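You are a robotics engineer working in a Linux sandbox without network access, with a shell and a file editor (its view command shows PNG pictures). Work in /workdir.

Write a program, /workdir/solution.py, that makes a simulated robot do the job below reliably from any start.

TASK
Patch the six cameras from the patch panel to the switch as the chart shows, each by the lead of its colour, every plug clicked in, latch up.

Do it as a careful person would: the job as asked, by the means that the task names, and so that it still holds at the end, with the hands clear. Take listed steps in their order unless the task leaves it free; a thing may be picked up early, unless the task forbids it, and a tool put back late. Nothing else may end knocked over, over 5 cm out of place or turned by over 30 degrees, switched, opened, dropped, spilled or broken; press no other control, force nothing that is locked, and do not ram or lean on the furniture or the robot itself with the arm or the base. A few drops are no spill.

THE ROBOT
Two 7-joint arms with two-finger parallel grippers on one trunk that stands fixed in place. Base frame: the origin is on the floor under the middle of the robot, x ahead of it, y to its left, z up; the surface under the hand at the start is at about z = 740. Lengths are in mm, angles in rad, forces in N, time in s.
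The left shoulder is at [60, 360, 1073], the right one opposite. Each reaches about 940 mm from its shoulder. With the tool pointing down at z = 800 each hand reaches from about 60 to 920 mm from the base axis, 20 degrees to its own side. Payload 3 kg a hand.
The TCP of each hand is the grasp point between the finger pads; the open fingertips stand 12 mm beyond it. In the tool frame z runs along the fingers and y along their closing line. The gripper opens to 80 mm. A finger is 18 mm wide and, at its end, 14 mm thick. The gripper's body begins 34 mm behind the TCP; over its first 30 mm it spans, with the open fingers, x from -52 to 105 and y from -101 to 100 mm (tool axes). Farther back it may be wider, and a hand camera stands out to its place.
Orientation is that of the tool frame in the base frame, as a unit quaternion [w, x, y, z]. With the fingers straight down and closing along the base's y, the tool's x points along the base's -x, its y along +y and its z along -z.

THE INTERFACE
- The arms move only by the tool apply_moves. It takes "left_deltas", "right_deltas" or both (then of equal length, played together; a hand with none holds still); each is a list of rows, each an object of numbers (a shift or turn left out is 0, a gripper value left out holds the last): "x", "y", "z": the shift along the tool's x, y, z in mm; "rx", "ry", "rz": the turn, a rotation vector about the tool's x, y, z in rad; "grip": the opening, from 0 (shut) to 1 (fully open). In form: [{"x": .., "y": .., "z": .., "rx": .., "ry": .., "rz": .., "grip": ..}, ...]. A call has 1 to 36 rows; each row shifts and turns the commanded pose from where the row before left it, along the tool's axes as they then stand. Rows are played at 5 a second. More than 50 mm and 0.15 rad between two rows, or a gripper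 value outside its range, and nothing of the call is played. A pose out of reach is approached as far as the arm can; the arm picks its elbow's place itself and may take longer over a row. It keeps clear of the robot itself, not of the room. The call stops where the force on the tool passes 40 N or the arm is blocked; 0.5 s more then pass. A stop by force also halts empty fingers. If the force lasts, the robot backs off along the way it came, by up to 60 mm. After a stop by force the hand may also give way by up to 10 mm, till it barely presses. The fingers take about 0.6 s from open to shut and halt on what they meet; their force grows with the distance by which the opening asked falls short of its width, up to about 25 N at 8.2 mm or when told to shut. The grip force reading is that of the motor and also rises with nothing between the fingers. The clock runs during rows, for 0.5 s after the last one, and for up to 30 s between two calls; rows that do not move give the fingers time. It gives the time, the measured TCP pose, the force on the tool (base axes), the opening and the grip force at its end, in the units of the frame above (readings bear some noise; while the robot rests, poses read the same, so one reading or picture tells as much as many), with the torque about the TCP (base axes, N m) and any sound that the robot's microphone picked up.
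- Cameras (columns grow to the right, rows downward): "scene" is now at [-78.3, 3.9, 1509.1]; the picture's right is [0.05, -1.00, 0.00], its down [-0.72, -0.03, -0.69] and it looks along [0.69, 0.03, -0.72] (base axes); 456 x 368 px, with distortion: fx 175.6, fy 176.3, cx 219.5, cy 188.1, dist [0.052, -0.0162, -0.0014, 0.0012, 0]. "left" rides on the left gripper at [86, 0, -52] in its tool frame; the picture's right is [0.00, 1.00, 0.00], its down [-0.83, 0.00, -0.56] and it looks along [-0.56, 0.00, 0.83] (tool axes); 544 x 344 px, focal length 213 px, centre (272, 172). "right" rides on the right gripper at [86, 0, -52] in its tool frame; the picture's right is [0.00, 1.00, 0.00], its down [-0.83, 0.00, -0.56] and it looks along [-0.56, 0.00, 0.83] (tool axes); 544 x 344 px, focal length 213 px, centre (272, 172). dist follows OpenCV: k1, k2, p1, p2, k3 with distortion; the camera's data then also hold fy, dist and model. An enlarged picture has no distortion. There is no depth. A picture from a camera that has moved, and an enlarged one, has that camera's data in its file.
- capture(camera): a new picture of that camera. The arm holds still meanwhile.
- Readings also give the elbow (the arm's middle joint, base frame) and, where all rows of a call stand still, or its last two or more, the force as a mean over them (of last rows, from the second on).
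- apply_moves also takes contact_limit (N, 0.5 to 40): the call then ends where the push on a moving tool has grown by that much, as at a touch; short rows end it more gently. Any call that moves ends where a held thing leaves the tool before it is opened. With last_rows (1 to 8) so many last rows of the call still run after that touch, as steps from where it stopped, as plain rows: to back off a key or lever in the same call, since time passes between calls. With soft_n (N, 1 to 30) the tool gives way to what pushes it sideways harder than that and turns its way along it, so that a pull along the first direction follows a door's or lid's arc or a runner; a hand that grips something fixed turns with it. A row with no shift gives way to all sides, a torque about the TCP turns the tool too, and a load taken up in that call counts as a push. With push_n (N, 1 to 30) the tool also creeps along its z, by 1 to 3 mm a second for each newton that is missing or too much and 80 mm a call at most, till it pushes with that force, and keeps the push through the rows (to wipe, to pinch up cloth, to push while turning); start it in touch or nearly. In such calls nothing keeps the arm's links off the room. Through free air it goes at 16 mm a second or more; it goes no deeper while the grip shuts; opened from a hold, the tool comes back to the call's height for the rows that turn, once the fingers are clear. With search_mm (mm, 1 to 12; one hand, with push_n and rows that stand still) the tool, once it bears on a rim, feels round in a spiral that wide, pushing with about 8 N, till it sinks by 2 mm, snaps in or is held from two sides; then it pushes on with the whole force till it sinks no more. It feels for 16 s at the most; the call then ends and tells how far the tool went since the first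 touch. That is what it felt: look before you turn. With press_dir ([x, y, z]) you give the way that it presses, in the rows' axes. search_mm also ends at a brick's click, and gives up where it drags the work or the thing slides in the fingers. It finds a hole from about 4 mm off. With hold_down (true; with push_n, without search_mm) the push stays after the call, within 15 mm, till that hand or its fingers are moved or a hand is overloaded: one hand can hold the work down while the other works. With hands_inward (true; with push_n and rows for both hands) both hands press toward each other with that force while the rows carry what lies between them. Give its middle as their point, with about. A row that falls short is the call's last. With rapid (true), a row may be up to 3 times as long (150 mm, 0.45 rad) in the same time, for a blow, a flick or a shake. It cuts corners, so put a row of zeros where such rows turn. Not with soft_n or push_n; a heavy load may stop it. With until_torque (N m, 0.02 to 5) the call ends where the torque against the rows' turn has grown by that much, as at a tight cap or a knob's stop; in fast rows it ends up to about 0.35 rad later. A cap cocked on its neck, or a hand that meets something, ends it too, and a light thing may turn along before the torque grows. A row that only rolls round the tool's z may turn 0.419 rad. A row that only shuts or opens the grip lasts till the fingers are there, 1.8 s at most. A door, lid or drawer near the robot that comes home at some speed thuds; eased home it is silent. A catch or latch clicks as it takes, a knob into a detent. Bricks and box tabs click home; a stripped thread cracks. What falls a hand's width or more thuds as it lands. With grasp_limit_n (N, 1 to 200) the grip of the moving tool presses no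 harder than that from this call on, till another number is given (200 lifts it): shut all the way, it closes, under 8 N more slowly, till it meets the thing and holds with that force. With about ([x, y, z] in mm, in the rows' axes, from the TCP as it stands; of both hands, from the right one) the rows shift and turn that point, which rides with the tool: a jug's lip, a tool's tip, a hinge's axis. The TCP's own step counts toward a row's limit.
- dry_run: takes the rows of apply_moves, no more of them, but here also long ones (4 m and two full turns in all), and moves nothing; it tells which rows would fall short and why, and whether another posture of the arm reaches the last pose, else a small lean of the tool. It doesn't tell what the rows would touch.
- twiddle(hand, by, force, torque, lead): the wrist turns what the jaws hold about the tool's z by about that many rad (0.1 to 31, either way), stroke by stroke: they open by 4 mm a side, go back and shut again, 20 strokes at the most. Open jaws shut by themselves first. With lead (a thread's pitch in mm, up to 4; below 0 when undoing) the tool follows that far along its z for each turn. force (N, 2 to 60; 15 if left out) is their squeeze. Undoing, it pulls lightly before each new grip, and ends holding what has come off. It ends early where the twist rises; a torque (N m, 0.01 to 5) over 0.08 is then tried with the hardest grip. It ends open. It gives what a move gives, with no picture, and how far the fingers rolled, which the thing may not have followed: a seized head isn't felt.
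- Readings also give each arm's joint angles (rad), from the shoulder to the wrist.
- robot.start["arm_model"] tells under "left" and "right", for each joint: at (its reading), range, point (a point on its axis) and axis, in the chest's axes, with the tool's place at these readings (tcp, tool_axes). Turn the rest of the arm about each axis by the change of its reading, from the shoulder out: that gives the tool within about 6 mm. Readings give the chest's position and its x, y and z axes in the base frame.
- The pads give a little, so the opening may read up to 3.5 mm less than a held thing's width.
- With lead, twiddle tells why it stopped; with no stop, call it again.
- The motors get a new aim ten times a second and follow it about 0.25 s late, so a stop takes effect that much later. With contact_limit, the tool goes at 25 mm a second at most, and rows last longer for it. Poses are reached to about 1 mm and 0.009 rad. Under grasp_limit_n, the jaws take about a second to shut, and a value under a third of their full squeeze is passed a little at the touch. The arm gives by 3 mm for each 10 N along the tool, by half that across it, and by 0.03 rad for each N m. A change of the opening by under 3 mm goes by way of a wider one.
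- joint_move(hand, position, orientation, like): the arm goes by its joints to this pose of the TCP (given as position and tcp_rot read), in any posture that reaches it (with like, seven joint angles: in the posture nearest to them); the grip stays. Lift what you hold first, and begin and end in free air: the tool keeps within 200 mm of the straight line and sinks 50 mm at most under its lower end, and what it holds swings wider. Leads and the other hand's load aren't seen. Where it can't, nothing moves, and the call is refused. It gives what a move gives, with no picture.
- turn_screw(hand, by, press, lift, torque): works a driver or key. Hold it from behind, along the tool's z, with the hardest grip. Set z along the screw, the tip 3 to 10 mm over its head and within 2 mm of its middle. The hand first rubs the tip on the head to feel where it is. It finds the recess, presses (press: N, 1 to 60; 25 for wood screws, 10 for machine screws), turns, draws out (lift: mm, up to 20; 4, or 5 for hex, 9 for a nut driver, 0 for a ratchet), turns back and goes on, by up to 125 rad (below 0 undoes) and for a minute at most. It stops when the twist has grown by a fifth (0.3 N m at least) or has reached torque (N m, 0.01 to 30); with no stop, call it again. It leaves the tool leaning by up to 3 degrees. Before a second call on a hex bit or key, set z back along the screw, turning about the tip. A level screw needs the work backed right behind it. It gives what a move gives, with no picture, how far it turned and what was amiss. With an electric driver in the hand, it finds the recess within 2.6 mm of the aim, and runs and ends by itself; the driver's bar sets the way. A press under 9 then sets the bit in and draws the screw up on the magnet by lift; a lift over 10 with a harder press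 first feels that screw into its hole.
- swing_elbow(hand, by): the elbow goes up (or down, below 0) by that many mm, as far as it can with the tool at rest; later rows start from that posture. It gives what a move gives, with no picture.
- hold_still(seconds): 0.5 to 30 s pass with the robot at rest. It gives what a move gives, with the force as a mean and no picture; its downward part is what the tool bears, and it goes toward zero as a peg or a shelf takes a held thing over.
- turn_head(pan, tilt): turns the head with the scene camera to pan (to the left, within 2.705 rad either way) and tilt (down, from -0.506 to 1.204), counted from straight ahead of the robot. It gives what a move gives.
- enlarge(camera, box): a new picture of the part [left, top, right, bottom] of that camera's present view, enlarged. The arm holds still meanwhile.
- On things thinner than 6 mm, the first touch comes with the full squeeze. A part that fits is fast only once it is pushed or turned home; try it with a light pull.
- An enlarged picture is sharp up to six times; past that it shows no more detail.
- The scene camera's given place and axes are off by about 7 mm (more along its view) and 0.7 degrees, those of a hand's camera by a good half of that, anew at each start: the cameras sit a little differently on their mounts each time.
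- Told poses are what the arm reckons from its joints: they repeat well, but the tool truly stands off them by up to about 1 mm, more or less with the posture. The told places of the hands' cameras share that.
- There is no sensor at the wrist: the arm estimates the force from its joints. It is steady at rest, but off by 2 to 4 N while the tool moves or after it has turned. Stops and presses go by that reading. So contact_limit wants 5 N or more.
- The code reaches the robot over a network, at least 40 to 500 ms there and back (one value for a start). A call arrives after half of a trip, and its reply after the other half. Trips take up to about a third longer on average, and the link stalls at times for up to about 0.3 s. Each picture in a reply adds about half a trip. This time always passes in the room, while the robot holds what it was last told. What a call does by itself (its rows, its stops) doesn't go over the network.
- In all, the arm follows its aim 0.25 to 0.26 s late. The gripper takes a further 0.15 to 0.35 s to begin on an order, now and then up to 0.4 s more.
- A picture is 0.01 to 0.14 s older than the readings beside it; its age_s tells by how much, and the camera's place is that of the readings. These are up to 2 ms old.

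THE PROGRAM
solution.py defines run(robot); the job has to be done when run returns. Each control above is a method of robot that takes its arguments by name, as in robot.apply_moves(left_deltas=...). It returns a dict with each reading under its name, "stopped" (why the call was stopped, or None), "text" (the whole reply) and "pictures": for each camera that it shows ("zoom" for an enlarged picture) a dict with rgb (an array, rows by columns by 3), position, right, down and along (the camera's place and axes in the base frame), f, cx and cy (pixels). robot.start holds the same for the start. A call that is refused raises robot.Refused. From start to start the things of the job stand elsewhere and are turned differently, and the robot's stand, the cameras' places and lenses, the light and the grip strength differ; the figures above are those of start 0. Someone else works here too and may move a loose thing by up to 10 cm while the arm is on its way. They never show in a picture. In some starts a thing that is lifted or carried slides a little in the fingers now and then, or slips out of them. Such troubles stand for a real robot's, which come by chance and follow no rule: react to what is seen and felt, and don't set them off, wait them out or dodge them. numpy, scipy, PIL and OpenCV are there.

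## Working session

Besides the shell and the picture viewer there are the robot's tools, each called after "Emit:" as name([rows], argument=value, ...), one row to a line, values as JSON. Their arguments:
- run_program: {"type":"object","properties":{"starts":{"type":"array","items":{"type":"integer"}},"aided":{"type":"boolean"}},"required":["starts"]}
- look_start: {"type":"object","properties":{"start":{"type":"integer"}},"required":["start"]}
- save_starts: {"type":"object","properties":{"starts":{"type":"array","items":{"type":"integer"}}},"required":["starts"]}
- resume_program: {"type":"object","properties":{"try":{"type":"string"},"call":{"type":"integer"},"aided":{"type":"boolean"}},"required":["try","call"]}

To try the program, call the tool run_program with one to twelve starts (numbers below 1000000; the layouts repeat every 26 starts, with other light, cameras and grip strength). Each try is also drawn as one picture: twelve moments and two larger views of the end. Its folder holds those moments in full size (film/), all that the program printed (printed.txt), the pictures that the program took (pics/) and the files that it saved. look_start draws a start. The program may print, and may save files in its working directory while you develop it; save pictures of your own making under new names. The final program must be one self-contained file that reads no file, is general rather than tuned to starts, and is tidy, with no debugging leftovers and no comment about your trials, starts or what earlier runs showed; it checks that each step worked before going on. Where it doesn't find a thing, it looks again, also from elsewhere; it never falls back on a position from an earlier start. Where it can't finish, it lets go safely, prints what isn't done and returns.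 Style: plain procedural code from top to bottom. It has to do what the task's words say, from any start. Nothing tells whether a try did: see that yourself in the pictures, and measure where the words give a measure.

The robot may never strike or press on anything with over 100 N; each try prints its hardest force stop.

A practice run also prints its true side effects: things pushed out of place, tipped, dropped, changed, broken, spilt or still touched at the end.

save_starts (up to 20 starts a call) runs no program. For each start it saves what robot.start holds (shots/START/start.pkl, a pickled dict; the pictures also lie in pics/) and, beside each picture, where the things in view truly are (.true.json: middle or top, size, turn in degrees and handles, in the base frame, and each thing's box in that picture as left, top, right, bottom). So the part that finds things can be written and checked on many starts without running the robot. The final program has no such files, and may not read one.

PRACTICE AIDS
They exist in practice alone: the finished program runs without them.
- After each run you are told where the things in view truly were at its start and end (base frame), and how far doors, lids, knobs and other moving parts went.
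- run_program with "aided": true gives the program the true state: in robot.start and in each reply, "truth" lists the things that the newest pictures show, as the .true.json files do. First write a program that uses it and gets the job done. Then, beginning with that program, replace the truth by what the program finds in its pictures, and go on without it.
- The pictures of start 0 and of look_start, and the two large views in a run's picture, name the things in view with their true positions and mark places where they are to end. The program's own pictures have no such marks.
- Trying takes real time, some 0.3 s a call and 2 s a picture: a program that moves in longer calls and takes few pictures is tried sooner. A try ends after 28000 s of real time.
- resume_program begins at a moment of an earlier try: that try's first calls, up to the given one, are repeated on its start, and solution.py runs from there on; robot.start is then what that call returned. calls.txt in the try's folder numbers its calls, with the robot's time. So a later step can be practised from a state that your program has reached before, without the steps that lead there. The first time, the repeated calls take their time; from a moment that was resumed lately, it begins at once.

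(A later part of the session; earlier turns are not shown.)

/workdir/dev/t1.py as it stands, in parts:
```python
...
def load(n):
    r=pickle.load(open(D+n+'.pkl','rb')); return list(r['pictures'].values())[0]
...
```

View /workdir/pics/m3.png

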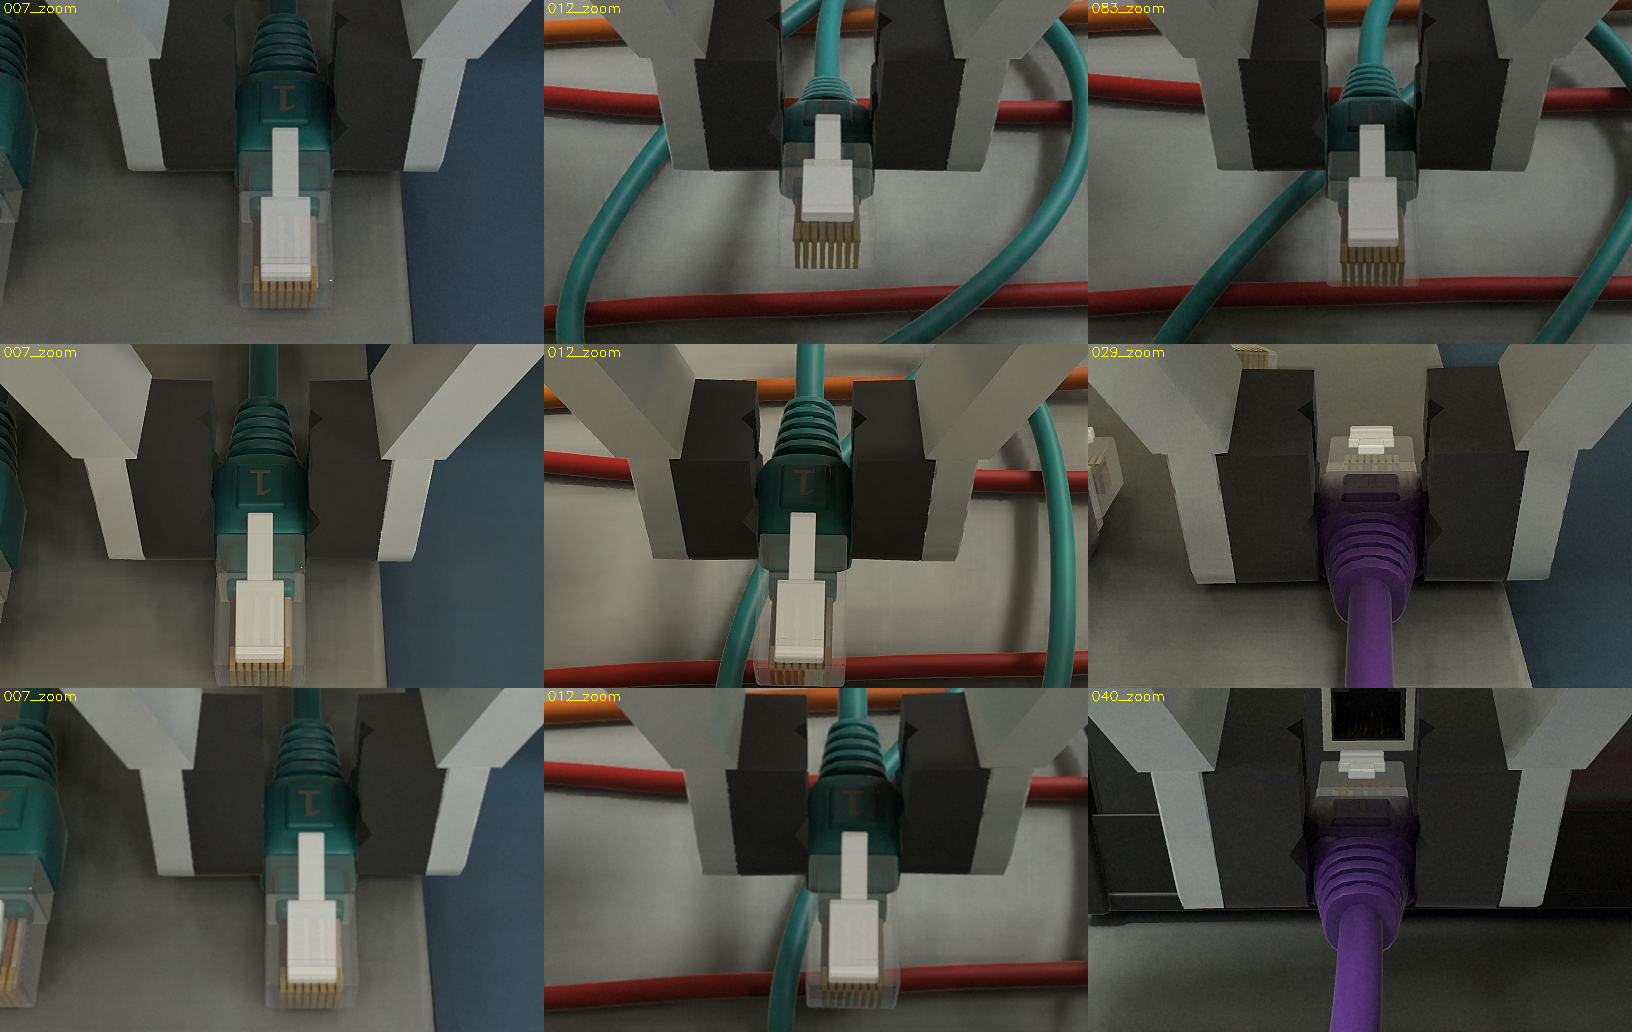

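```bash
cd /workdir; grep -n -A22 'def run' runs/006_start0/solution.py | cut -c1-200; python3 - <<'EOF'
import pickle,cv2,numpy as np
ims=[]
for n in ['farz','c0','c1','c3','c5','g100']:
    z=pickle.load(open(f'/workdir/runs/006_start4/left_{n}.pkl','rb')); p=list(z['pictures'].values())[0]; ims.append(p['rgb'][::-1,::-1,::-1]); print(n,p['f'],p['cx'],p['cy'],list(z.keys()))
cv2.imwrite('pics/m3.png',np.vstack([np.hstack(ims[:3]),np.hstack(ims[3:])]))
EOF
```

```text
47:def run(robot):
48-    note(robot.start)
49-    T = {t['name']: t for t in robot.start['truth']}
50-    a = np.array(T['first pink patch plug']['centre']); b = np.array(T['first red patch plug']['centre'])
51-    c = (a + b) / 2 + [96.5, 0, 35]
52-    n = 0
53-    for hand, s in (('right', -1), ('left', 1)):
54-        other = 'left' if hand == 'right' else 'right'
55-        go(robot, other, [450, -s * 330, 1080], ori())
56-        go(robot, hand, [600, s * 40, 950], ori(0, 30))
57-        keep(hand + '_far', robot.capture(camera=hand))
58-        keep(hand + '_farz', robot.enlarge(camera=hand, box=[72, 20, 472, 273]))
59-        for i, (dx, dy, dz, yaw, pitch) in enumerate([(-100, 100, 70, 0, 30), (-30, 100, 45, 0, 15), (-60, 140, 70, 40, 20), (-60, 60, 70, -30, 20), (-50, 100, 110, 0, 5), (-30, 100, 60, 0, 40)]):
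60-            r = go(robot, hand, c + [dx, s * dy, dz], ori(-s * yaw, pitch))
61-            z = robot.enlarge(camera=hand, box=[72, 20, 472, 273])
62-            print(z.keys())
63-            z['pose'] = pose(hand)
64-            keep(hand + '_c%d' % i, z)
65-        go(robot, hand, [600, s * 200, 1000], ori(0, 40))
66-        for g in (1, 0.5, 0.16):
67-            r = note(robot.apply_moves(**{hand + '_deltas': [dict(grip=g)]}))
68-            z = robot.enlarge(camera=hand, box=[112, 142, 432, 344] if g > .3 else [172, 218, 372, 344])
69-            z['pose'] = pose(hand); z['width'] = r[hand + '_width']
farz 289.3 272.0 206.7 ['stopped', 'text', '1.36 times; it has an f, cx and cy of its own', 'truth', 'pictures']
c0 289.3 272.0 206.7 ['stopped', 'text', '1.36 times; it has an f, cx and cy of its own', 'truth', 'pictures', 'pose']
c1 289.3 272.0 206.7 ['stopped', 'text', '1.36 times; it has an f, cx and cy of its own', 'truth', 'pictures', 'pose']
c3 289.3 272.0 206.7 ['stopped', 'text', '1.36 times; it has an f, cx and cy of its own', 'truth', 'pictures', 'pose']
c5 289.3 272.0 206.7 ['stopped', 'text', '1.36 times; it has an f, cx and cy of its own', 'truth', 'pictures', 'pose']
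g100 361.7 272.0 51.6 ['stopped', 'text', '1.70 times; it has an f, cx and cy of its own', 'truth', 'pictures', 'pose', 'width']
```

View /workdir/pics/m3.png

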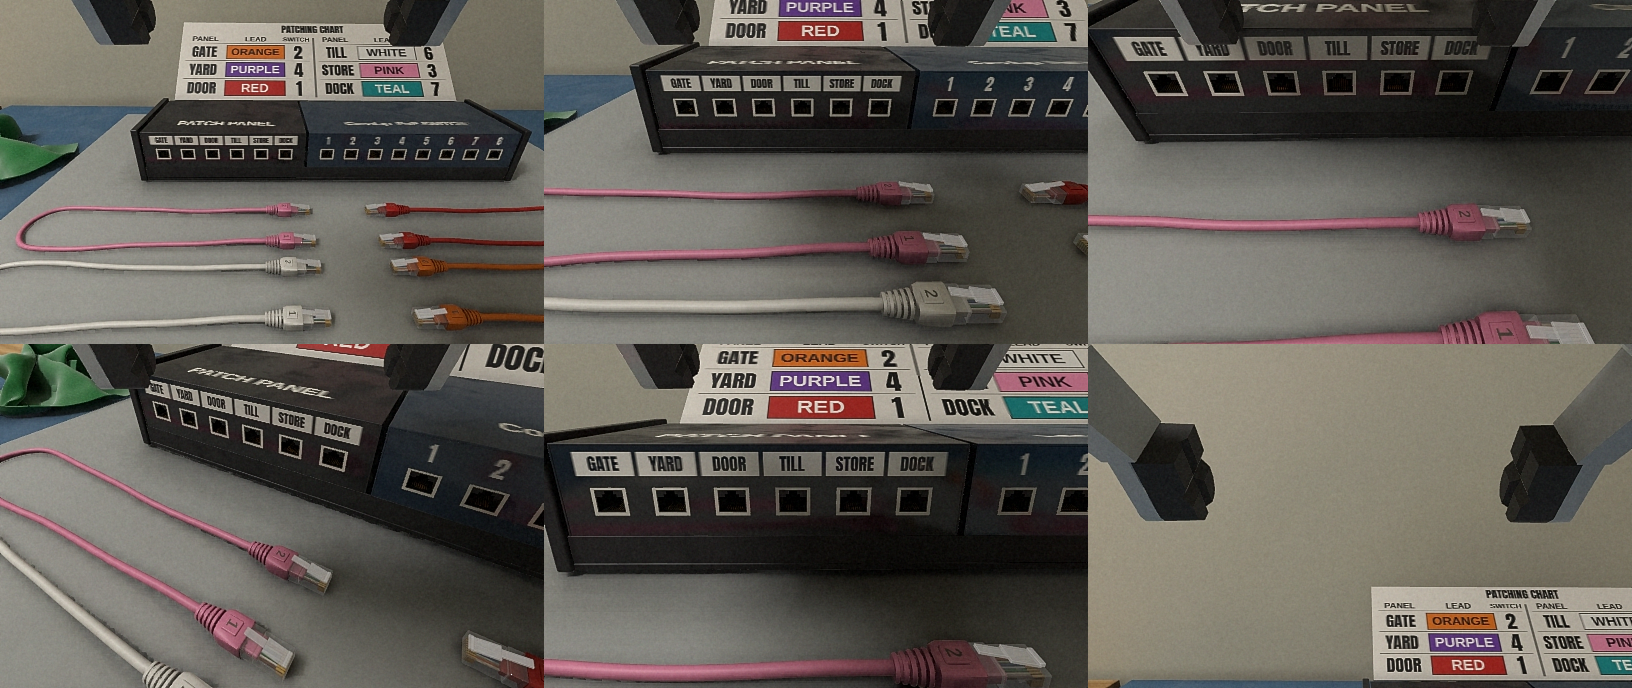

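```bash
cd /workdir/dev; cat > src/10_head.py <<'EOF'
"""Patch six cameras from the panel to the switch as the chart shows.

The hands find the cabinet and read the chart. They spread the leads toward the robot, so that no plug
stays where the finished loops will hang. Then each plug is taken by its boot and felt into its jack.

Lengths are in mm, angles in degrees. Places are in the cabinet's frame: its origin is on the mat under
the middle of the cabinet's face, with x into the cabinet, y to the left and z up. A hand's pose is
[x, y, z, yaw, pitch]; at yaw and pitch 0 the fingers point down with the camera behind them, and
a positive pitch points them forward.
"""
import itertools

import cv2
import numpy as np
from scipy.optimize import least_squares, linear_sum_assignment
from scipy.spatial.transform import Rotation

SIDE = {'left': 1, 'right': -1}
OTHER = {'left': 'right', 'right': 'left'}

# The cabinet, the chart and the mat.
JACKS = np.r_[192 - 28 * np.arange(6), 4 - 28 * np.arange(8)]   # y of the panel's jacks, then the switch's
PANEL_JACKS = 6
RIM_Z = 39.3            # middle of a jack's white rim
JACK_Z = 38.0           # axis of a seated plug
MAT_FRONT, MAT_SIDE, MAT_THICKNESS = -253, 340, 8
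CHART_FOOT = np.array([93, 0, RIM_Z])
CHART_UP = np.array([1, 0, 1]) / np.sqrt(2)
CHART_ROWS = list(itertools.product((0, 207), (119, 87.5, 56)))   # shift to the right, way up the chart

# Strength and hue of each lead's colour against grey, in the plane of chroma().
COLOURS = {name: strength * np.exp(1j * np.radians(hue)) for name, strength, hue in [
    ('orange', .88, 61), ('red', .82, 34), ('pink', .33, 5), ('purple', .44, 301), ('teal', .6, 212),
    ('white', 0, 0)]}

X, Y, Z = np.eye(3)
state = {}

EOF
cat > src/15_dev.py <<'EOF'
import os, pickle, time, json  #dev
np.set_printoptions(precision=1, suppress=True, linewidth=220)  #dev
def log(*a):  #dev
    with open('log.txt', 'a') as f: print(*a, file=f)  #dev
USUAL = ('position', 'tcp_rot', 'wrist_force', 'torque', 'width', 'gripper_force', 'joint', 'elbow', 'chest', 'head', 'mean force', 't: ', 'stops so far')  #dev
def extra(r): return [l for l in r['text'].split('\n') if not any(u in l.split(':')[0] + ': ' for u in USUAL) or 'stopped' in l or 'reach' in l]  #dev
def keep(name, thing):  #dev
    state['kept'] = state.get('kept', 0) + 1  #dev
    pickle.dump(thing, open('k%03d_%s.pkl' % (state['kept'], name), 'wb')); log('   kept k%03d_%s' % (state['kept'], name))  #dev
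EOF
cat > src/20_motion.py <<'EOF'

# ---------------------------------------------------------------- moving

def turned(rotation_vector):
    return Rotation.from_rotvec(rotation_vector).as_matrix()


def turn_between(axes, other_axes):
    return Rotation.from_matrix(axes.T @ other_axes).as_rotvec()


def wrapped(angle, middle=0):
    return (angle - middle + 180) % 360 - 180 + middle


def ahead(heading):
    """The level unit vector, or vectors, of a heading."""
    angle = np.radians(heading)
    return np.stack([np.cos(angle), np.sin(angle), 0 * angle], -1)


def tool_axes(yaw, pitch):
    return Rotation.from_euler('ZY', [yaw, 180 - pitch], degrees=True).as_matrix()


def into_frame(frame, place, axes):
    """A place and axes of the base frame, as seen from frame, which is [x, y, z, yaw]."""
    back = turned(-np.radians(frame[3]) * Z)
    return back @ (place - frame[:3]), back @ axes


def told(hand):
    """The tool's place and axes in the base frame, as last read."""
    w, x, y, z = state['reading'][hand + '_tcp_rot']
    return np.array(state['reading'][hand + '_position']), Rotation.from_quat([x, y, z, w]).as_matrix()


def as_pose(hand, place, axes):
    place, axes = into_frame(state['frame'][hand], place, axes)
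    yaw, pitch = np.degrees(np.arctan2([-axes[0, 1], -axes[2, 0]], [axes[1, 1], -axes[2, 2]]))
    return np.r_[place, wrapped(yaw, -45 * SIDE[hand]), pitch]


def pose_of(hand):
    return as_pose(hand, *told(hand))


def rows_through(hand, stops, widest_turn=7.5):
    """Rows that lead through stops, each (pose, mm a row), and the commanded place and axes after them."""
    frame = state['frame'][hand]
    to_base = turned(np.radians(frame[3]) * Z)
    place, axes = state['aim'][hand]
    last, rows = as_pose(hand, place, axes), []
    for pose, step in stops:
        way = np.asarray(pose) - last
        count = int(max(np.linalg.norm(way[:3]) / step, np.hypot(*way[3:]) / widest_turn)) + 1
        for goal in np.linspace(last, pose, count + 1)[1:]:
            shift = np.round(axes.T @ (frame[:3] + to_base @ goal[:3] - place), 1)
            turn = np.round(turn_between(axes, to_base @ tool_axes(*goal[3:])), 3)
            place, axes = place + axes @ shift, axes @ turned(turn)
            rows.append(dict(zip(('x', 'y', 'z', 'rx', 'ry', 'rz'), np.r_[shift, turn].tolist())))
        last = last + way
    return rows, (place, axes)


def play(hand, rows, aim, **options):
    """Play rows that end at aim and keep track of the commanded pose. True if the hand got there."""
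    for first in range(0, len(rows), 36):
        reply = state['robot'].apply_moves(**{hand + '_deltas': rows[first:first + 36]}, **options)
        state['reading'] = reply
        if reply['stopped']:
            break
    place, axes = told(hand)
    arrived = not reply['stopped'] and np.linalg.norm(place - aim[0]) < 6
    share = .4 if arrived else 1
    state['aim'][hand] = aim[0] + share * (place - aim[0]), aim[1] @ turned(share * turn_between(aim[1], axes))
    log('    %s t %.1f' % (hand, reply['t']), 'aim', as_pose(hand, *aim), 'err', pose_of(hand) - as_pose(hand, *aim), 'F', reply[hand + '_wrist_force'], 'w', reply[hand + '_width'], 'el', np.round(reply[hand + '_elbow']), 'q', np.array(reply[hand + '_joint angles']), extra(reply) or '')  #dev
    return arrived


def move(hand, *stops, opening=None, rest=0, **options):
    rows, aim = rows_through(hand, stops)
    if opening is not None:
        rows[0]['grip'] = opening / 80
    return play(hand, rows + [{'x': 0}] * rest, aim, **options)


def nudge(hand, shift, step, **options):
    return move(hand, (as_pose(hand, *state['aim'][hand]) + np.r_[shift, 0, 0], step), **options)


def width_of(hand):
    return state['reading'][hand + '_width']


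def grip(hand, opening):
    if not play(hand, [{'grip': opening / 80}], state['aim'][hand]):
        play(hand, [{'grip': opening / 80}], state['aim'][hand])
    return width_of(hand)

EOF
cat > src/30_camera.py <<'EOF'

# ---------------------------------------------------------------- cameras

def placed(picture, frame, mount):
    """A picture as a camera in the cabinet's frame. mount corrects its told place and axes (mm, degrees)."""
    axes = np.column_stack([picture['right'], picture['down'], picture['along']])
    eye, axes = into_frame(frame, picture['position'] + axes @ mount[:3], axes @ turned(np.radians(mount[3:])))
    return {'eye': eye, 'axes': axes, 'f': picture['f'], 'rgb': picture['rgb'],
            'centre': np.array([picture['cx'], picture['cy']]) - .5}


def project(camera, points):
    seen = (points - camera['eye']) @ camera['axes']
    return camera['centre'] + camera['f'] * seen[..., :2] / np.maximum(seen[..., 2:], 1)


def sample(camera, image, points, border=cv2.BORDER_CONSTANT):
    """What an image of that camera holds at a two-dimensional array of points."""
    return cv2.remap(image, project(camera, points).astype(np.float32), None, cv2.INTER_LINEAR, borderMode=border)


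def grid(origin, right, down, columns, rows):
    return origin + columns[None, :, None] * right + rows[:, None, None] * down


def face_view(camera, columns, rows):
    """The cabinet's face in grey, seen straight on: columns run to the right, rows down from the rims."""
    return sample(camera, camera['rgb'], grid(RIM_Z * Z, -Y, -Z, columns, rows)).mean(2, dtype=np.float32)


def picture_of(hand, box):
    reply = state['robot'].enlarge(camera=hand, box=[int(edge) for edge in box])
    state['truth'] = reply.get('truth')  #dev
    return reply['pictures']['zoom']


def look(hand, points):
    """A picture from where the hand is, enlarged to just hold the points."""
    place, axes = into_frame(state['frame'][hand], *told(hand))
    camera = {'eye': place + axes @ [86, 0, -52], 'axes': axes @ [[0, -.83, -.56], [1, 0, 0], [0, -.56, .83]],
              'f': 213, 'centre': np.array([272, 172])}
    pixels = np.clip(project(camera, np.reshape(points, (-1, 3))), 10, [534, 334])
    picture = picture_of(hand, np.r_[pixels.min(0) - 10, pixels.max(0) + 10])
    return placed(picture, state['frame'][hand], state['mount'][hand])


def chroma(rgb):
    """Colour without brightness, as a complex number whose angle is the hue."""
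    red, green, blue = np.moveaxis(np.log(np.float32(rgb) + 8), -1, 0)
    return (red - green) / 2 ** .5 + 1j * (red + green - 2 * blue) / 6 ** .5

EOF
cat > src/40_cabinet.py <<'EOF'

# ---------------------------------------------------------------- the cabinet

def rim_template(resolution):
    across, up = np.meshgrid(np.arange(-10, 10.1, resolution), np.arange(-9, 9.1, resolution))
    return np.exp(-np.maximum(abs(across) - 7.15, abs(up) - 6) ** 2 / 1.3).astype(np.float32)


def search_cabinet(picture, mat_height):
    """The frame in which the row of jacks fits the picture best, and how well, from 0 to 1."""
    best, template, columns = (0, None), rim_template(1), np.arange(-510., 511)
    for x, yaw in itertools.product(range(660, 880, 5), range(-8, 9, 2)):
        frame = np.array([x, 0, mat_height, yaw], float)
        face = face_view(placed(picture, frame, np.zeros(6)), columns, np.arange(-21., 22))
        match = cv2.matchTemplate(face, template, cv2.TM_CCOEFF_NORMED)
        fit = np.mean([match[:, 200 - y:801 - y] for y in JACKS], 0)
        row, column = np.unravel_index(fit.argmax(), fit.shape)
        if fit.max() > best[0]:
            best = fit.max(), frame + np.r_[ahead(yaw - 90) * (column - 300) - (row - 12) * Z, 0]
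    return best


def find_rims(camera, reach):
    """The jacks that show within reach of where they are expected: their places and their pixels."""
    places, pixels = [], []
    for y in JACKS:
        place = np.array([0, y, RIM_Z])
        corners = project(camera, grid(place, Y, Z, np.array([-12, 12]), np.array([-11, 11])))
        if corners.min() < 0 or (corners > [543, 343]).any():
            continue
        face = face_view(camera, np.arange(-10 - reach, 10.1 + reach, .2) - y, np.arange(-9 - reach, 9.1 + reach, .2))
        _, fit, _, spot = cv2.minMaxLoc(cv2.matchTemplate(face, rim_template(.2), cv2.TM_CCOEFF_NORMED))
        if fit > .7:
            places.append(place)
            pixels.append(project(camera, place - np.r_[0, np.array(spot) * .2 - reach]))
    return np.reshape(places, (-1, 3)), np.reshape(pixels, (-1, 2))


def find_pads(picture):
    """The pixels of the inner, lower corners of the two dark pads, which must stand against a plain wall."""
    grey = cv2.GaussianBlur(picture['rgb'].mean(2, dtype=np.float32), (0, 0), .8)
    dark = grey < (np.median(grey[150:250, 240:300]) + np.percentile(grey[150:267], 2)) / 2
    _, labels, boxes, _ = cv2.connectedComponentsWithStats(
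        cv2.morphologyEx(np.uint8(dark), cv2.MORPH_OPEN, np.ones((7, 7))))
    first, second = (boxes[labels[195:235, column - 15:column + 15].max()] for column in (90, 454))
    return np.array([[first[0] + first[2], first[1]], second[:2]]) - .5


def fit_frame(guess, pads, sightings):
    """The cabinet's frame and the camera's mount that explain where the pads and the rims were seen."""
    def misfit(values):
        frame, mount, wobbles = values[:4], values[4:10], values[10:].reshape(-1, 6)
        parts = [mount / [3, 3, 3, .4, .4, .4], (wobbles / [.5, .5, .5, .1, .1, .1]).ravel(),
                 (frame - guess) / [30, 30, 5, 5]]
        picture, places, pixels = pads
        parts.append((project(placed(picture, np.zeros(4), mount), places) - pixels).ravel())
        for (picture, places, pixels), wobble in zip(sightings, wobbles):
            parts.append((project(placed(picture, frame, mount + wobble), places) - pixels).ravel() / .4)
        return np.concatenate(parts)
    values = least_squares(misfit, np.r_[guess, np.zeros(6 + 6 * len(sightings))], loss='soft_l1', f_scale=2).x
    return values[:4], values[4:10]

EOF
cat > src/50_chart.py <<'EOF'

# ---------------------------------------------------------------- the chart

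def lettering(ink):
    """The writing in a patch (high values are ink), centred and scaled by its height, as a unit vector."""
    low, high = np.percentile(ink, [25, 97])
    ink = np.clip((ink - low) / max(high - low, 1) * 1.6 - .4, 0, 1).astype(np.float32)
    moments = cv2.moments(ink + 1e-6)
    column, row = moments['m10'] / moments['m00'], moments['m01'] / moments['m00']
    across, down = (np.sqrt(moments[name] / moments['m00']) for name in ('mu20', 'mu02'))
    across, down = (across / 18 if across > down else down / 8), down / 8
    to_patch = np.array([[across, 0, column - 40 * across], [0, down, row - 18 * down]])
    shape = cv2.warpAffine(ink, to_patch, (80, 36), flags=cv2.INTER_LINEAR | cv2.WARP_INVERSE_MAP)
    shape = cv2.GaussianBlur(shape, (0, 0), 1).ravel()
    return (shape - shape.mean()) / (np.linalg.norm(shape - shape.mean()) + 1e-6)


def label_of(camera, jack):
    """The writing over a jack: a dark name on the panel, a light number on the switch."""
    if jack < PANEL_JACKS:
        return lettering(-face_view(camera, np.arange(-11.5, 11.5, .2) - JACKS[jack], np.arange(-22, -13, .2)))
    return lettering(face_view(camera, np.arange(-7, 7, .2) - JACKS[jack], np.arange(-24, -10, .2)))


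def chart_entries(camera):
    """For each row of the chart: its name, the chroma of its colour patch against the paper, and its number."""
    entries = []
    for shift, height in CHART_ROWS:
        def cell(left, right, half_height):
            places = grid(CHART_FOOT + height * CHART_UP, -Y, -CHART_UP,
                          np.arange(left, right, .4) + shift, np.arange(-half_height, half_height, .4))
            return sample(camera, camera['rgb'], places)
        name, patch, number = cell(-198, -141, 13), cell(-134, -49, 10), cell(-38, -10, 13)
        tint = chroma(np.median(patch, (0, 1))) - chroma(np.median(number, (0, 1)))
        entries.append((lettering(-name.mean(2)), tint, lettering(-number.mean(2))))
        state.setdefault('cells', []).append(np.hstack([name, cell(-134, -49, 13), number]))  #dev
    return entries


def match_chart(entries, labels):
    """The two jacks of each colour, and how well the worst piece of writing matched, up to 1."""
    names, tints, numbers = (np.array(column) for column in zip(*entries))
    name_fit, number_fit = names @ labels[:PANEL_JACKS].T, numbers @ labels[PANEL_JACKS:].T
    rows, panel = linear_sum_assignment(-name_fit)
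    _, switch = linear_sum_assignment(-number_fit)
    _, colours = linear_sum_assignment(abs(tints[:, None] - np.array(list(COLOURS.values()))) ** 2)
    chart = {list(COLOURS)[colour]: [int(first), int(PANEL_JACKS + second)]
             for colour, first, second in zip(colours, panel, switch)}
    log('chart fits', *[np.round(100 * v).astype(int) for v in (name_fit[rows, panel], np.sort(name_fit)[:, -2], number_fit[rows, switch], np.sort(number_fit)[:, -2], abs(tints - np.array(list(COLOURS.values()))[colours]))])  #dev
    return chart, min(name_fit[rows, panel].min(), number_fit[rows, switch].min())

EOF
cat > build.py <<'EOF'
import sys, glob, re
# build.py [final] [extra files...]
args = sys.argv[1:]; final = 'final' in args
text = ''.join(open(f).read() for f in sorted(glob.glob('/workdir/dev/src/*.py')))
if final: text = ''.join(l for l in text.splitlines(True) if not l.rstrip().endswith('#dev'))
else: open('/workdir/dev/sol.py', 'w').write(text)
text = text.rstrip('\n') + '\n' + ''.join(open(f).read() for f in args if f.endswith('.py'))
if 'lib' not in args: open('/workdir/solution.py', 'w').write(text)
compile(text, 'solution.py', 'exec'); print(len(text.splitlines()), 'lines')
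EOF
python3 build.py lib; cat > t5.py <<'EOF'
import sol; from sol import *
sol.log=print
K=json.load(open('kits.json')); ims=[]
np.set_printoptions(precision=2)
for s in (0,4,10):
    labels=[None]*14
    for h in ('left','right'):
        L=lambda n: pickle.load(open(f'/workdir/runs/006_start{s}/{h}_{n}.pkl','rb'))
        k=K[str(s)]; true=np.array([k[0],k[1],748,k[2]])
        t=time.time(); far=L('farz')['pictures']['zoom']; sc,frame=search_cabinet(far,748); print(s,h,'%.2f'%sc,frame-true,'%.1fs'%(time.time()-t))
        guess=frame.copy(); guess[2]=748
        z=L('g100'); p,R=z['pose']; pic=z['pictures']['zoom']
        pads=(pic,np.array([p+R@[.7,sg*z['width']/2,16] for sg in (-1,1)]),find_pads(pic))
        mount=np.zeros(6); S=[]
        for n in ['farz','c5','c2','c3','c4']:
            pic=L(n)['pictures']['zoom']; S.append((pic,*find_rims(placed(pic,frame,mount),8)))
            t=time.time(); frame,mount=fit_frame(guess,pads,S); print('   ',n,len(S[-1][1]),frame-true,mount,'%.1fs'%(time.time()-t))
        cam=placed(L('c5')['pictures']['zoom'],frame,mount)
        for j in (range(6) if h=='left' else range(6,14)): labels[j]=label_of(cam,j)
        ims.append(cv2.cvtColor(face_view(cam,np.arange(-120,120,.2)-SIDE[h]*100,np.arange(-26,-8,.2)).astype(np.uint8),cv2.COLOR_GRAY2RGB))
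    print(match_chart(chart_entries(placed(far,frame,mount)),np.array(labels)))
c=state['cells']; ims+=[np.hstack(c[i:i+3])[:,:1200] for i in range(0,18,3)]
cv2.imwrite('../pics/m3.png',np.vstack(ims)[...,::-1])
EOF
python3 t5.py
```

```text
310 lines
0 left 0.83 [ 5.2  -0.2  -1.    0.15] 1.5s
    farz 13 [ 1.73 -0.54 -0.08  0.  ] [-0.53 -0.49 -5.24 -0.03  0.01  0.03] 0.0s
    c5 7 [ 1.71 -0.7   0.07 -0.03] [-0.46 -0.54 -5.24 -0.05 -0.02  0.04] 0.0s
    c2 10 [ 1.72 -1.07  0.27 -0.07] [-0.33 -0.74 -5.34 -0.12 -0.1   0.05] 0.1s
    c3 8 [ 1.23 -0.91  0.2  -0.13] [-0.23 -0.81 -5.64 -0.1  -0.15  0.07] 0.1s
    c4 10 [ 1.33 -0.86  0.16 -0.09] [-0.31 -0.81 -5.64 -0.1  -0.12  0.06] 0.1s
0 right 0.79 [ 0.2  -1.2   0.    0.15] 1.1s
    farz 14 [ 2.2  -1.82 -1.18 -0.3 ] [-1.53 -0.12  1.52 -0.    0.03  0.01] 0.0s
    c5 8 [ 3.6  -1.15  0.09 -0.08] [-1.93 -0.85  1.74 -0.42  0.21 -0.03] 0.0s
    c2 9 [ 3.31 -1.58 -0.34 -0.17] [-1.74 -0.75  1.68 -0.37  0.1  -0.  ] 0.1s
    c3 8 [ 3.3  -1.47 -0.37 -0.17] [-1.73 -0.71  1.75 -0.36  0.11 -0.  ] 0.1s
    c4 9 [ 3.23 -1.44 -0.3  -0.19] [-1.68 -0.72  1.76 -0.38  0.09  0.01] 0.1s
chart fits [97 98 98 97 96 96] [70 71 94 65 71 90] [ 99 100 100  98  98  99] [87 89 84 94 87 84] [17 17 18  2  5 17]
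({'orange': [0, 7], 'purple': [1, 9], 'red': [2, 6], 'white': [3, 11], 'pink': [4, 8], 'teal': [5, 12]}, np.float32(0.9618524))
4 left 0.85 [-1.9   1.    0.   -0.89] 1.1s
    farz 14 [ 2.58 -1.32  0.23 -0.3 ] [-0.89  1.54  4.09 -0.01 -0.14 -0.27] 0.0s
    c5 7 [ 2.27 -0.5   0.51 -0.05] [-1.41  1.54  4.06  0.    0.08 -0.39] 0.0s
    c2 9 [ 1.72 -0.72  0.16  0.01] [-1.42  1.6   3.67  0.1   0.08 -0.39] 0.0s
    c3 8 [ 1.44 -0.31  0.05 -0.03] [-1.39  1.53  3.25  0.16  0.09 -0.4 ] 0.1s
    c4 9 [ 1.36 -0.33 -0.08 -0.08] [-1.26  1.52  3.18  0.17  0.04 -0.38] 0.1s
4 right 0.66 [-1.9   3.    1.   -0.89] 1.2s
    farz 14 [ 1.85 -0.09 -0.64 -0.11] [-2.13  0.04  2.2   0.01 -0.12 -0.06] 0.0s
    c5 8 [ 2.48 -0.26  0.18 -0.17] [-2.09 -0.31  2.3  -0.19 -0.14 -0.03] 0.0s
    c2 9 [ 2.33 -0.61  0.23 -0.25] [-1.92 -0.22  2.33 -0.16 -0.23 -0.  ] 0.1s
    c3 8 [ 2.6  -0.73  0.26 -0.29] [-1.86 -0.32  2.33 -0.21 -0.28 -0.  ] 0.1s
    c4 9 [ 2.59 -0.71  0.29 -0.3 ] [-1.85 -0.33  2.34 -0.21 -0.29 -0.  ] 0.1s
chart fits [90 91 91 85 83 86] [63 71 90 67 74 81] [98 99 99 97 97 97] [93 93 84 94 89 86] [16 24 24  2  4 13]
({'orange': [0, 7], 'purple': [1, 9], 'red': [2, 6], 'white': [3, 11], 'pink': [4, 8], 'teal': [5, 12]}, np.float32(0.828848))
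10 left 0.60 [ 8.6  -0.52 -1.    0.23] 1.2s
    farz 10 [ 3.11 -0.52  1.41  0.17] [-0.45  0.37 -6.04 -0.04  0.11  0.4 ] 0.0s
    c5 7 [ 1.51 -0.56  0.17  0.02] [-0.33  1.03 -6.22  0.31  0.07  0.47] 0.0s
    c2 9 [ 2.11 -0.55  0.57 -0.  ] [-0.19  0.75 -5.84  0.11 -0.01  0.46] 0.1s
    c3 8 [ 2.88 -0.55  0.64  0.14] [-0.41  0.69 -5.57  0.05  0.11  0.43] 0.1s
    c4 9 [ 3.11 -0.57  0.69  0.15] [-0.4   0.75 -5.47  0.07  0.11  0.42] 0.1s
10 right 0.58 [ 3.63  0.48 -1.    0.23] 1.1s
    farz 13 [ 2.88  0.46 -0.17  0.04] [ 0.8   0.17 -2.74 -0.02 -0.13 -0.39] 0.0s
    c5 8 [ 2.12  0.67  0.01 -0.07] [ 1.07  0.24 -2.8   0.03 -0.25 -0.36] 0.0s
    c2 8 [2.23 0.85 0.07 0.03] [ 0.9   0.53 -2.78  0.17 -0.16 -0.41] 0.0s
    c3 8 [ 2.01  0.93 -0.09  0.08] [ 0.81  0.66 -2.83  0.24 -0.11 -0.41] 0.1s
    c4 10 [ 2.07  0.68 -0.13  0.01] [ 0.9   0.62 -2.87  0.23 -0.15 -0.4 ] 0.1s
chart fits [97 97 98 96 96 96] [74 73 93 65 74 92] [ 98  99 100  98  98  98] [87 90 83 94 88 85] [ 8 19  8  2  4 17]
({'orange': [0, 7], 'purple': [1, 9], 'red': [2, 6], 'white': [3, 11], 'pink': [4, 8], 'teal': [5, 12]}, np.float32(0.95738304))
```

View /workdir/pics/m3.png

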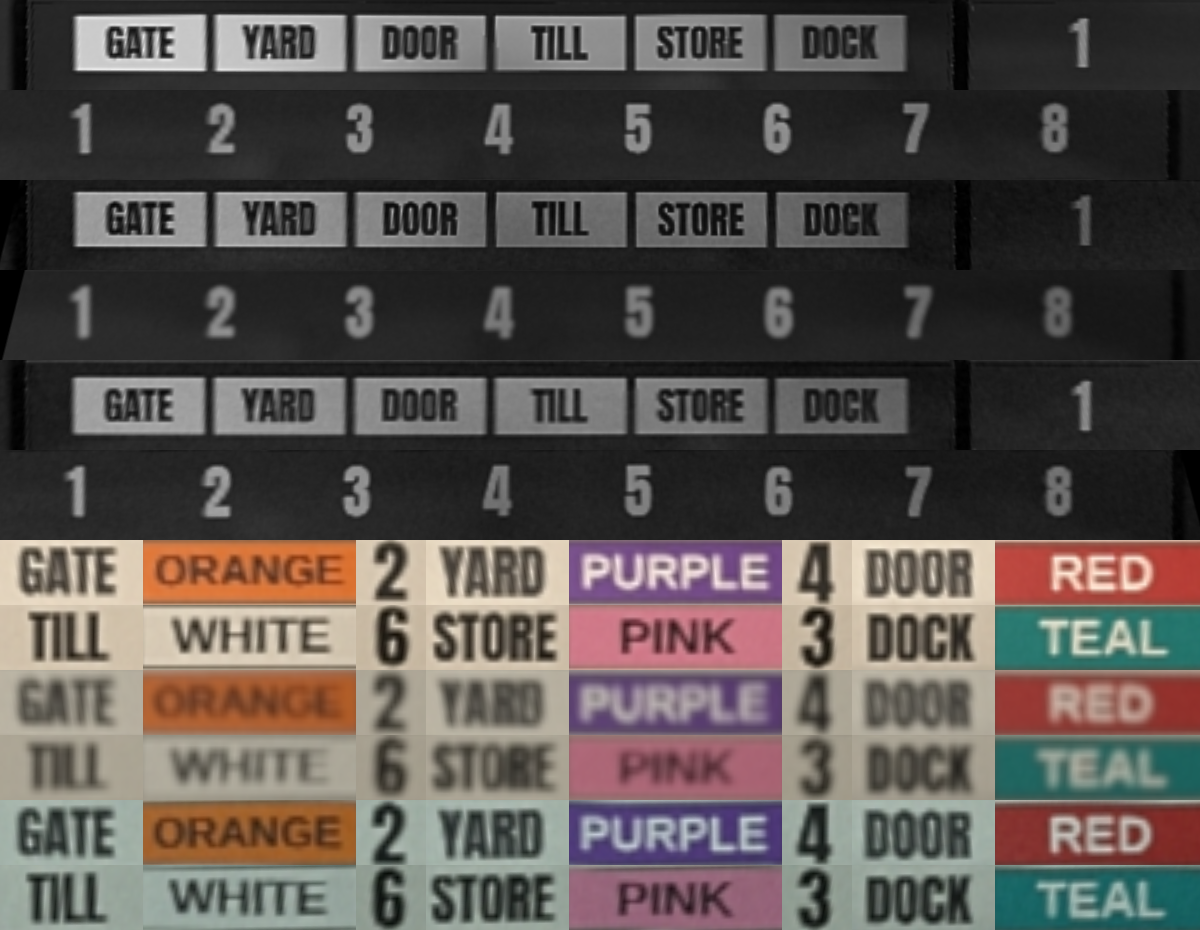

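```bash
cd /workdir/dev; sed -i 's/cell(-198, -141, 13), cell(-134, -49, 10), cell(-38, -10, 13)/cell(-198, -141, 14), cell(-134, -49, 10), cell(-38, -10, 14)/; s/cell(-134, -49, 13)/cell(-134, -49, 14)/' src/50_chart.py; sed -i 's/(119, 87.5, 56)/(118.5, 87, 55.5)/' src/10_head.py
cat > src/60_leads.py <<'EOF'

# ---------------------------------------------------------------- seeing the leads

def with_maps(camera, grey):
    """The camera with a map for each lead: how far each pixel stands out from the ground in that colour."""
    rgb = cv2.GaussianBlur(camera['rgb'], (0, 0), .6)
    ground = cv2.medianBlur(rgb, min(2 * int(25 * camera['f'] / camera['eye'][2]) + 1, 151))
    tint, ground_tint = chroma(rgb) - grey, chroma(ground) - grey
    hues = [colour for colour in COLOURS if colour != 'white']
    ways = np.array([COLOURS[colour] - ground_tint for colour in hues])
    shares = (tint - ground_tint) / ways
    nearest = abs((shares - np.clip(shares.real, .4, 1.2)) * ways).argmin(0)
    maps = {colour: (2 * shares[i].real - .5) * (nearest == i) for i, colour in enumerate(hues)}
    lighter = (rgb.sum(2) + 24.) / (ground.sum(2) + 24.) - 1
    maps['white'] = np.minimum(lighter / (.22 + 2.5 * abs(ground_tint)) - .2, 2 - abs(tint) / .12)
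    return dict(camera, maps={colour: np.clip(part, 0, 1).astype(np.float32) for colour, part in maps.items()})

EOF
python3 build.py lib; cat > util.py <<'EOF'
import sol; from sol import *
sol.log=print
K=json.load(open('/workdir/dev/kits.json'))
def kit(s): k=K[str(s%26)]; return np.array([k[0]+2.3,k[1]-.2,748,k[2]])
def load(f):
    p=json.load(open(f[:-4]+'.json')); p={k:np.array(v) if isinstance(v,list) else v for k,v in p.items()}
    p['rgb']=np.ascontiguousarray(cv2.imread(f)[...,::-1]); return p
RGB=dict(orange=(255,140,0),red=(255,0,0),pink=(255,130,200),purple=(140,0,255),teal=(0,220,200),white=(255,255,255))
def paint(c): return np.clip(sum(m[...,None]*RGB[k] for k,m in c['maps'].items()),0,255).astype(np.uint8)
def show(ims,cols,name='m3'):
    h=max(i.shape[0] for i in ims); w=max(i.shape[1] for i in ims)
    ims=[cv2.copyMakeBorder(np.ascontiguousarray(i),0,h-i.shape[0],0,w-i.shape[1],0) for i in ims]
    while len(ims)%cols: ims.append(0*ims[0])
    cv2.imwrite(f'/workdir/pics/{name}.png',np.vstack([np.hstack(ims[i:i+cols]) for i in range(0,len(ims),cols)])[...,::-1])
EOF
cat > t6.py <<'EOF'
from util import *
ims=[]
for f,s in (('../runs/010_start26/pics/158_left.png',0),('../runs/011_start26/pics/'+sorted(os.listdir('../runs/011_start26/pics'))[-1],0),('../runs/011_start130/pics/'+sorted(os.listdir('../runs/011_start130/pics'))[-1],0),('../runs/006_start4/pics/'+[x for x in sorted(os.listdir('../runs/006_start4/pics')) if 'zoom.png' in x][11],4)):
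    c=placed(load(f),kit(s),np.zeros(6))
    grey=chroma(np.median(sample(c,c['rgb'],grid(0*X,X,Y,np.arange(-120.,-40),np.arange(-50.,50))),(0,1)))
    t=time.time(); c=with_maps(c,grey); print(time.time()-t)
    ims+=[cv2.resize(i[::-1,::-1],None,fx=1.4,fy=1.4) for i in (c['rgb'],paint(c))]
show(ims,2)
EOF
python3 t6.py
```

```text
327 lines
0.08934164047241211
0.04272603988647461
0.0421905517578125
0.03971266746520996
```

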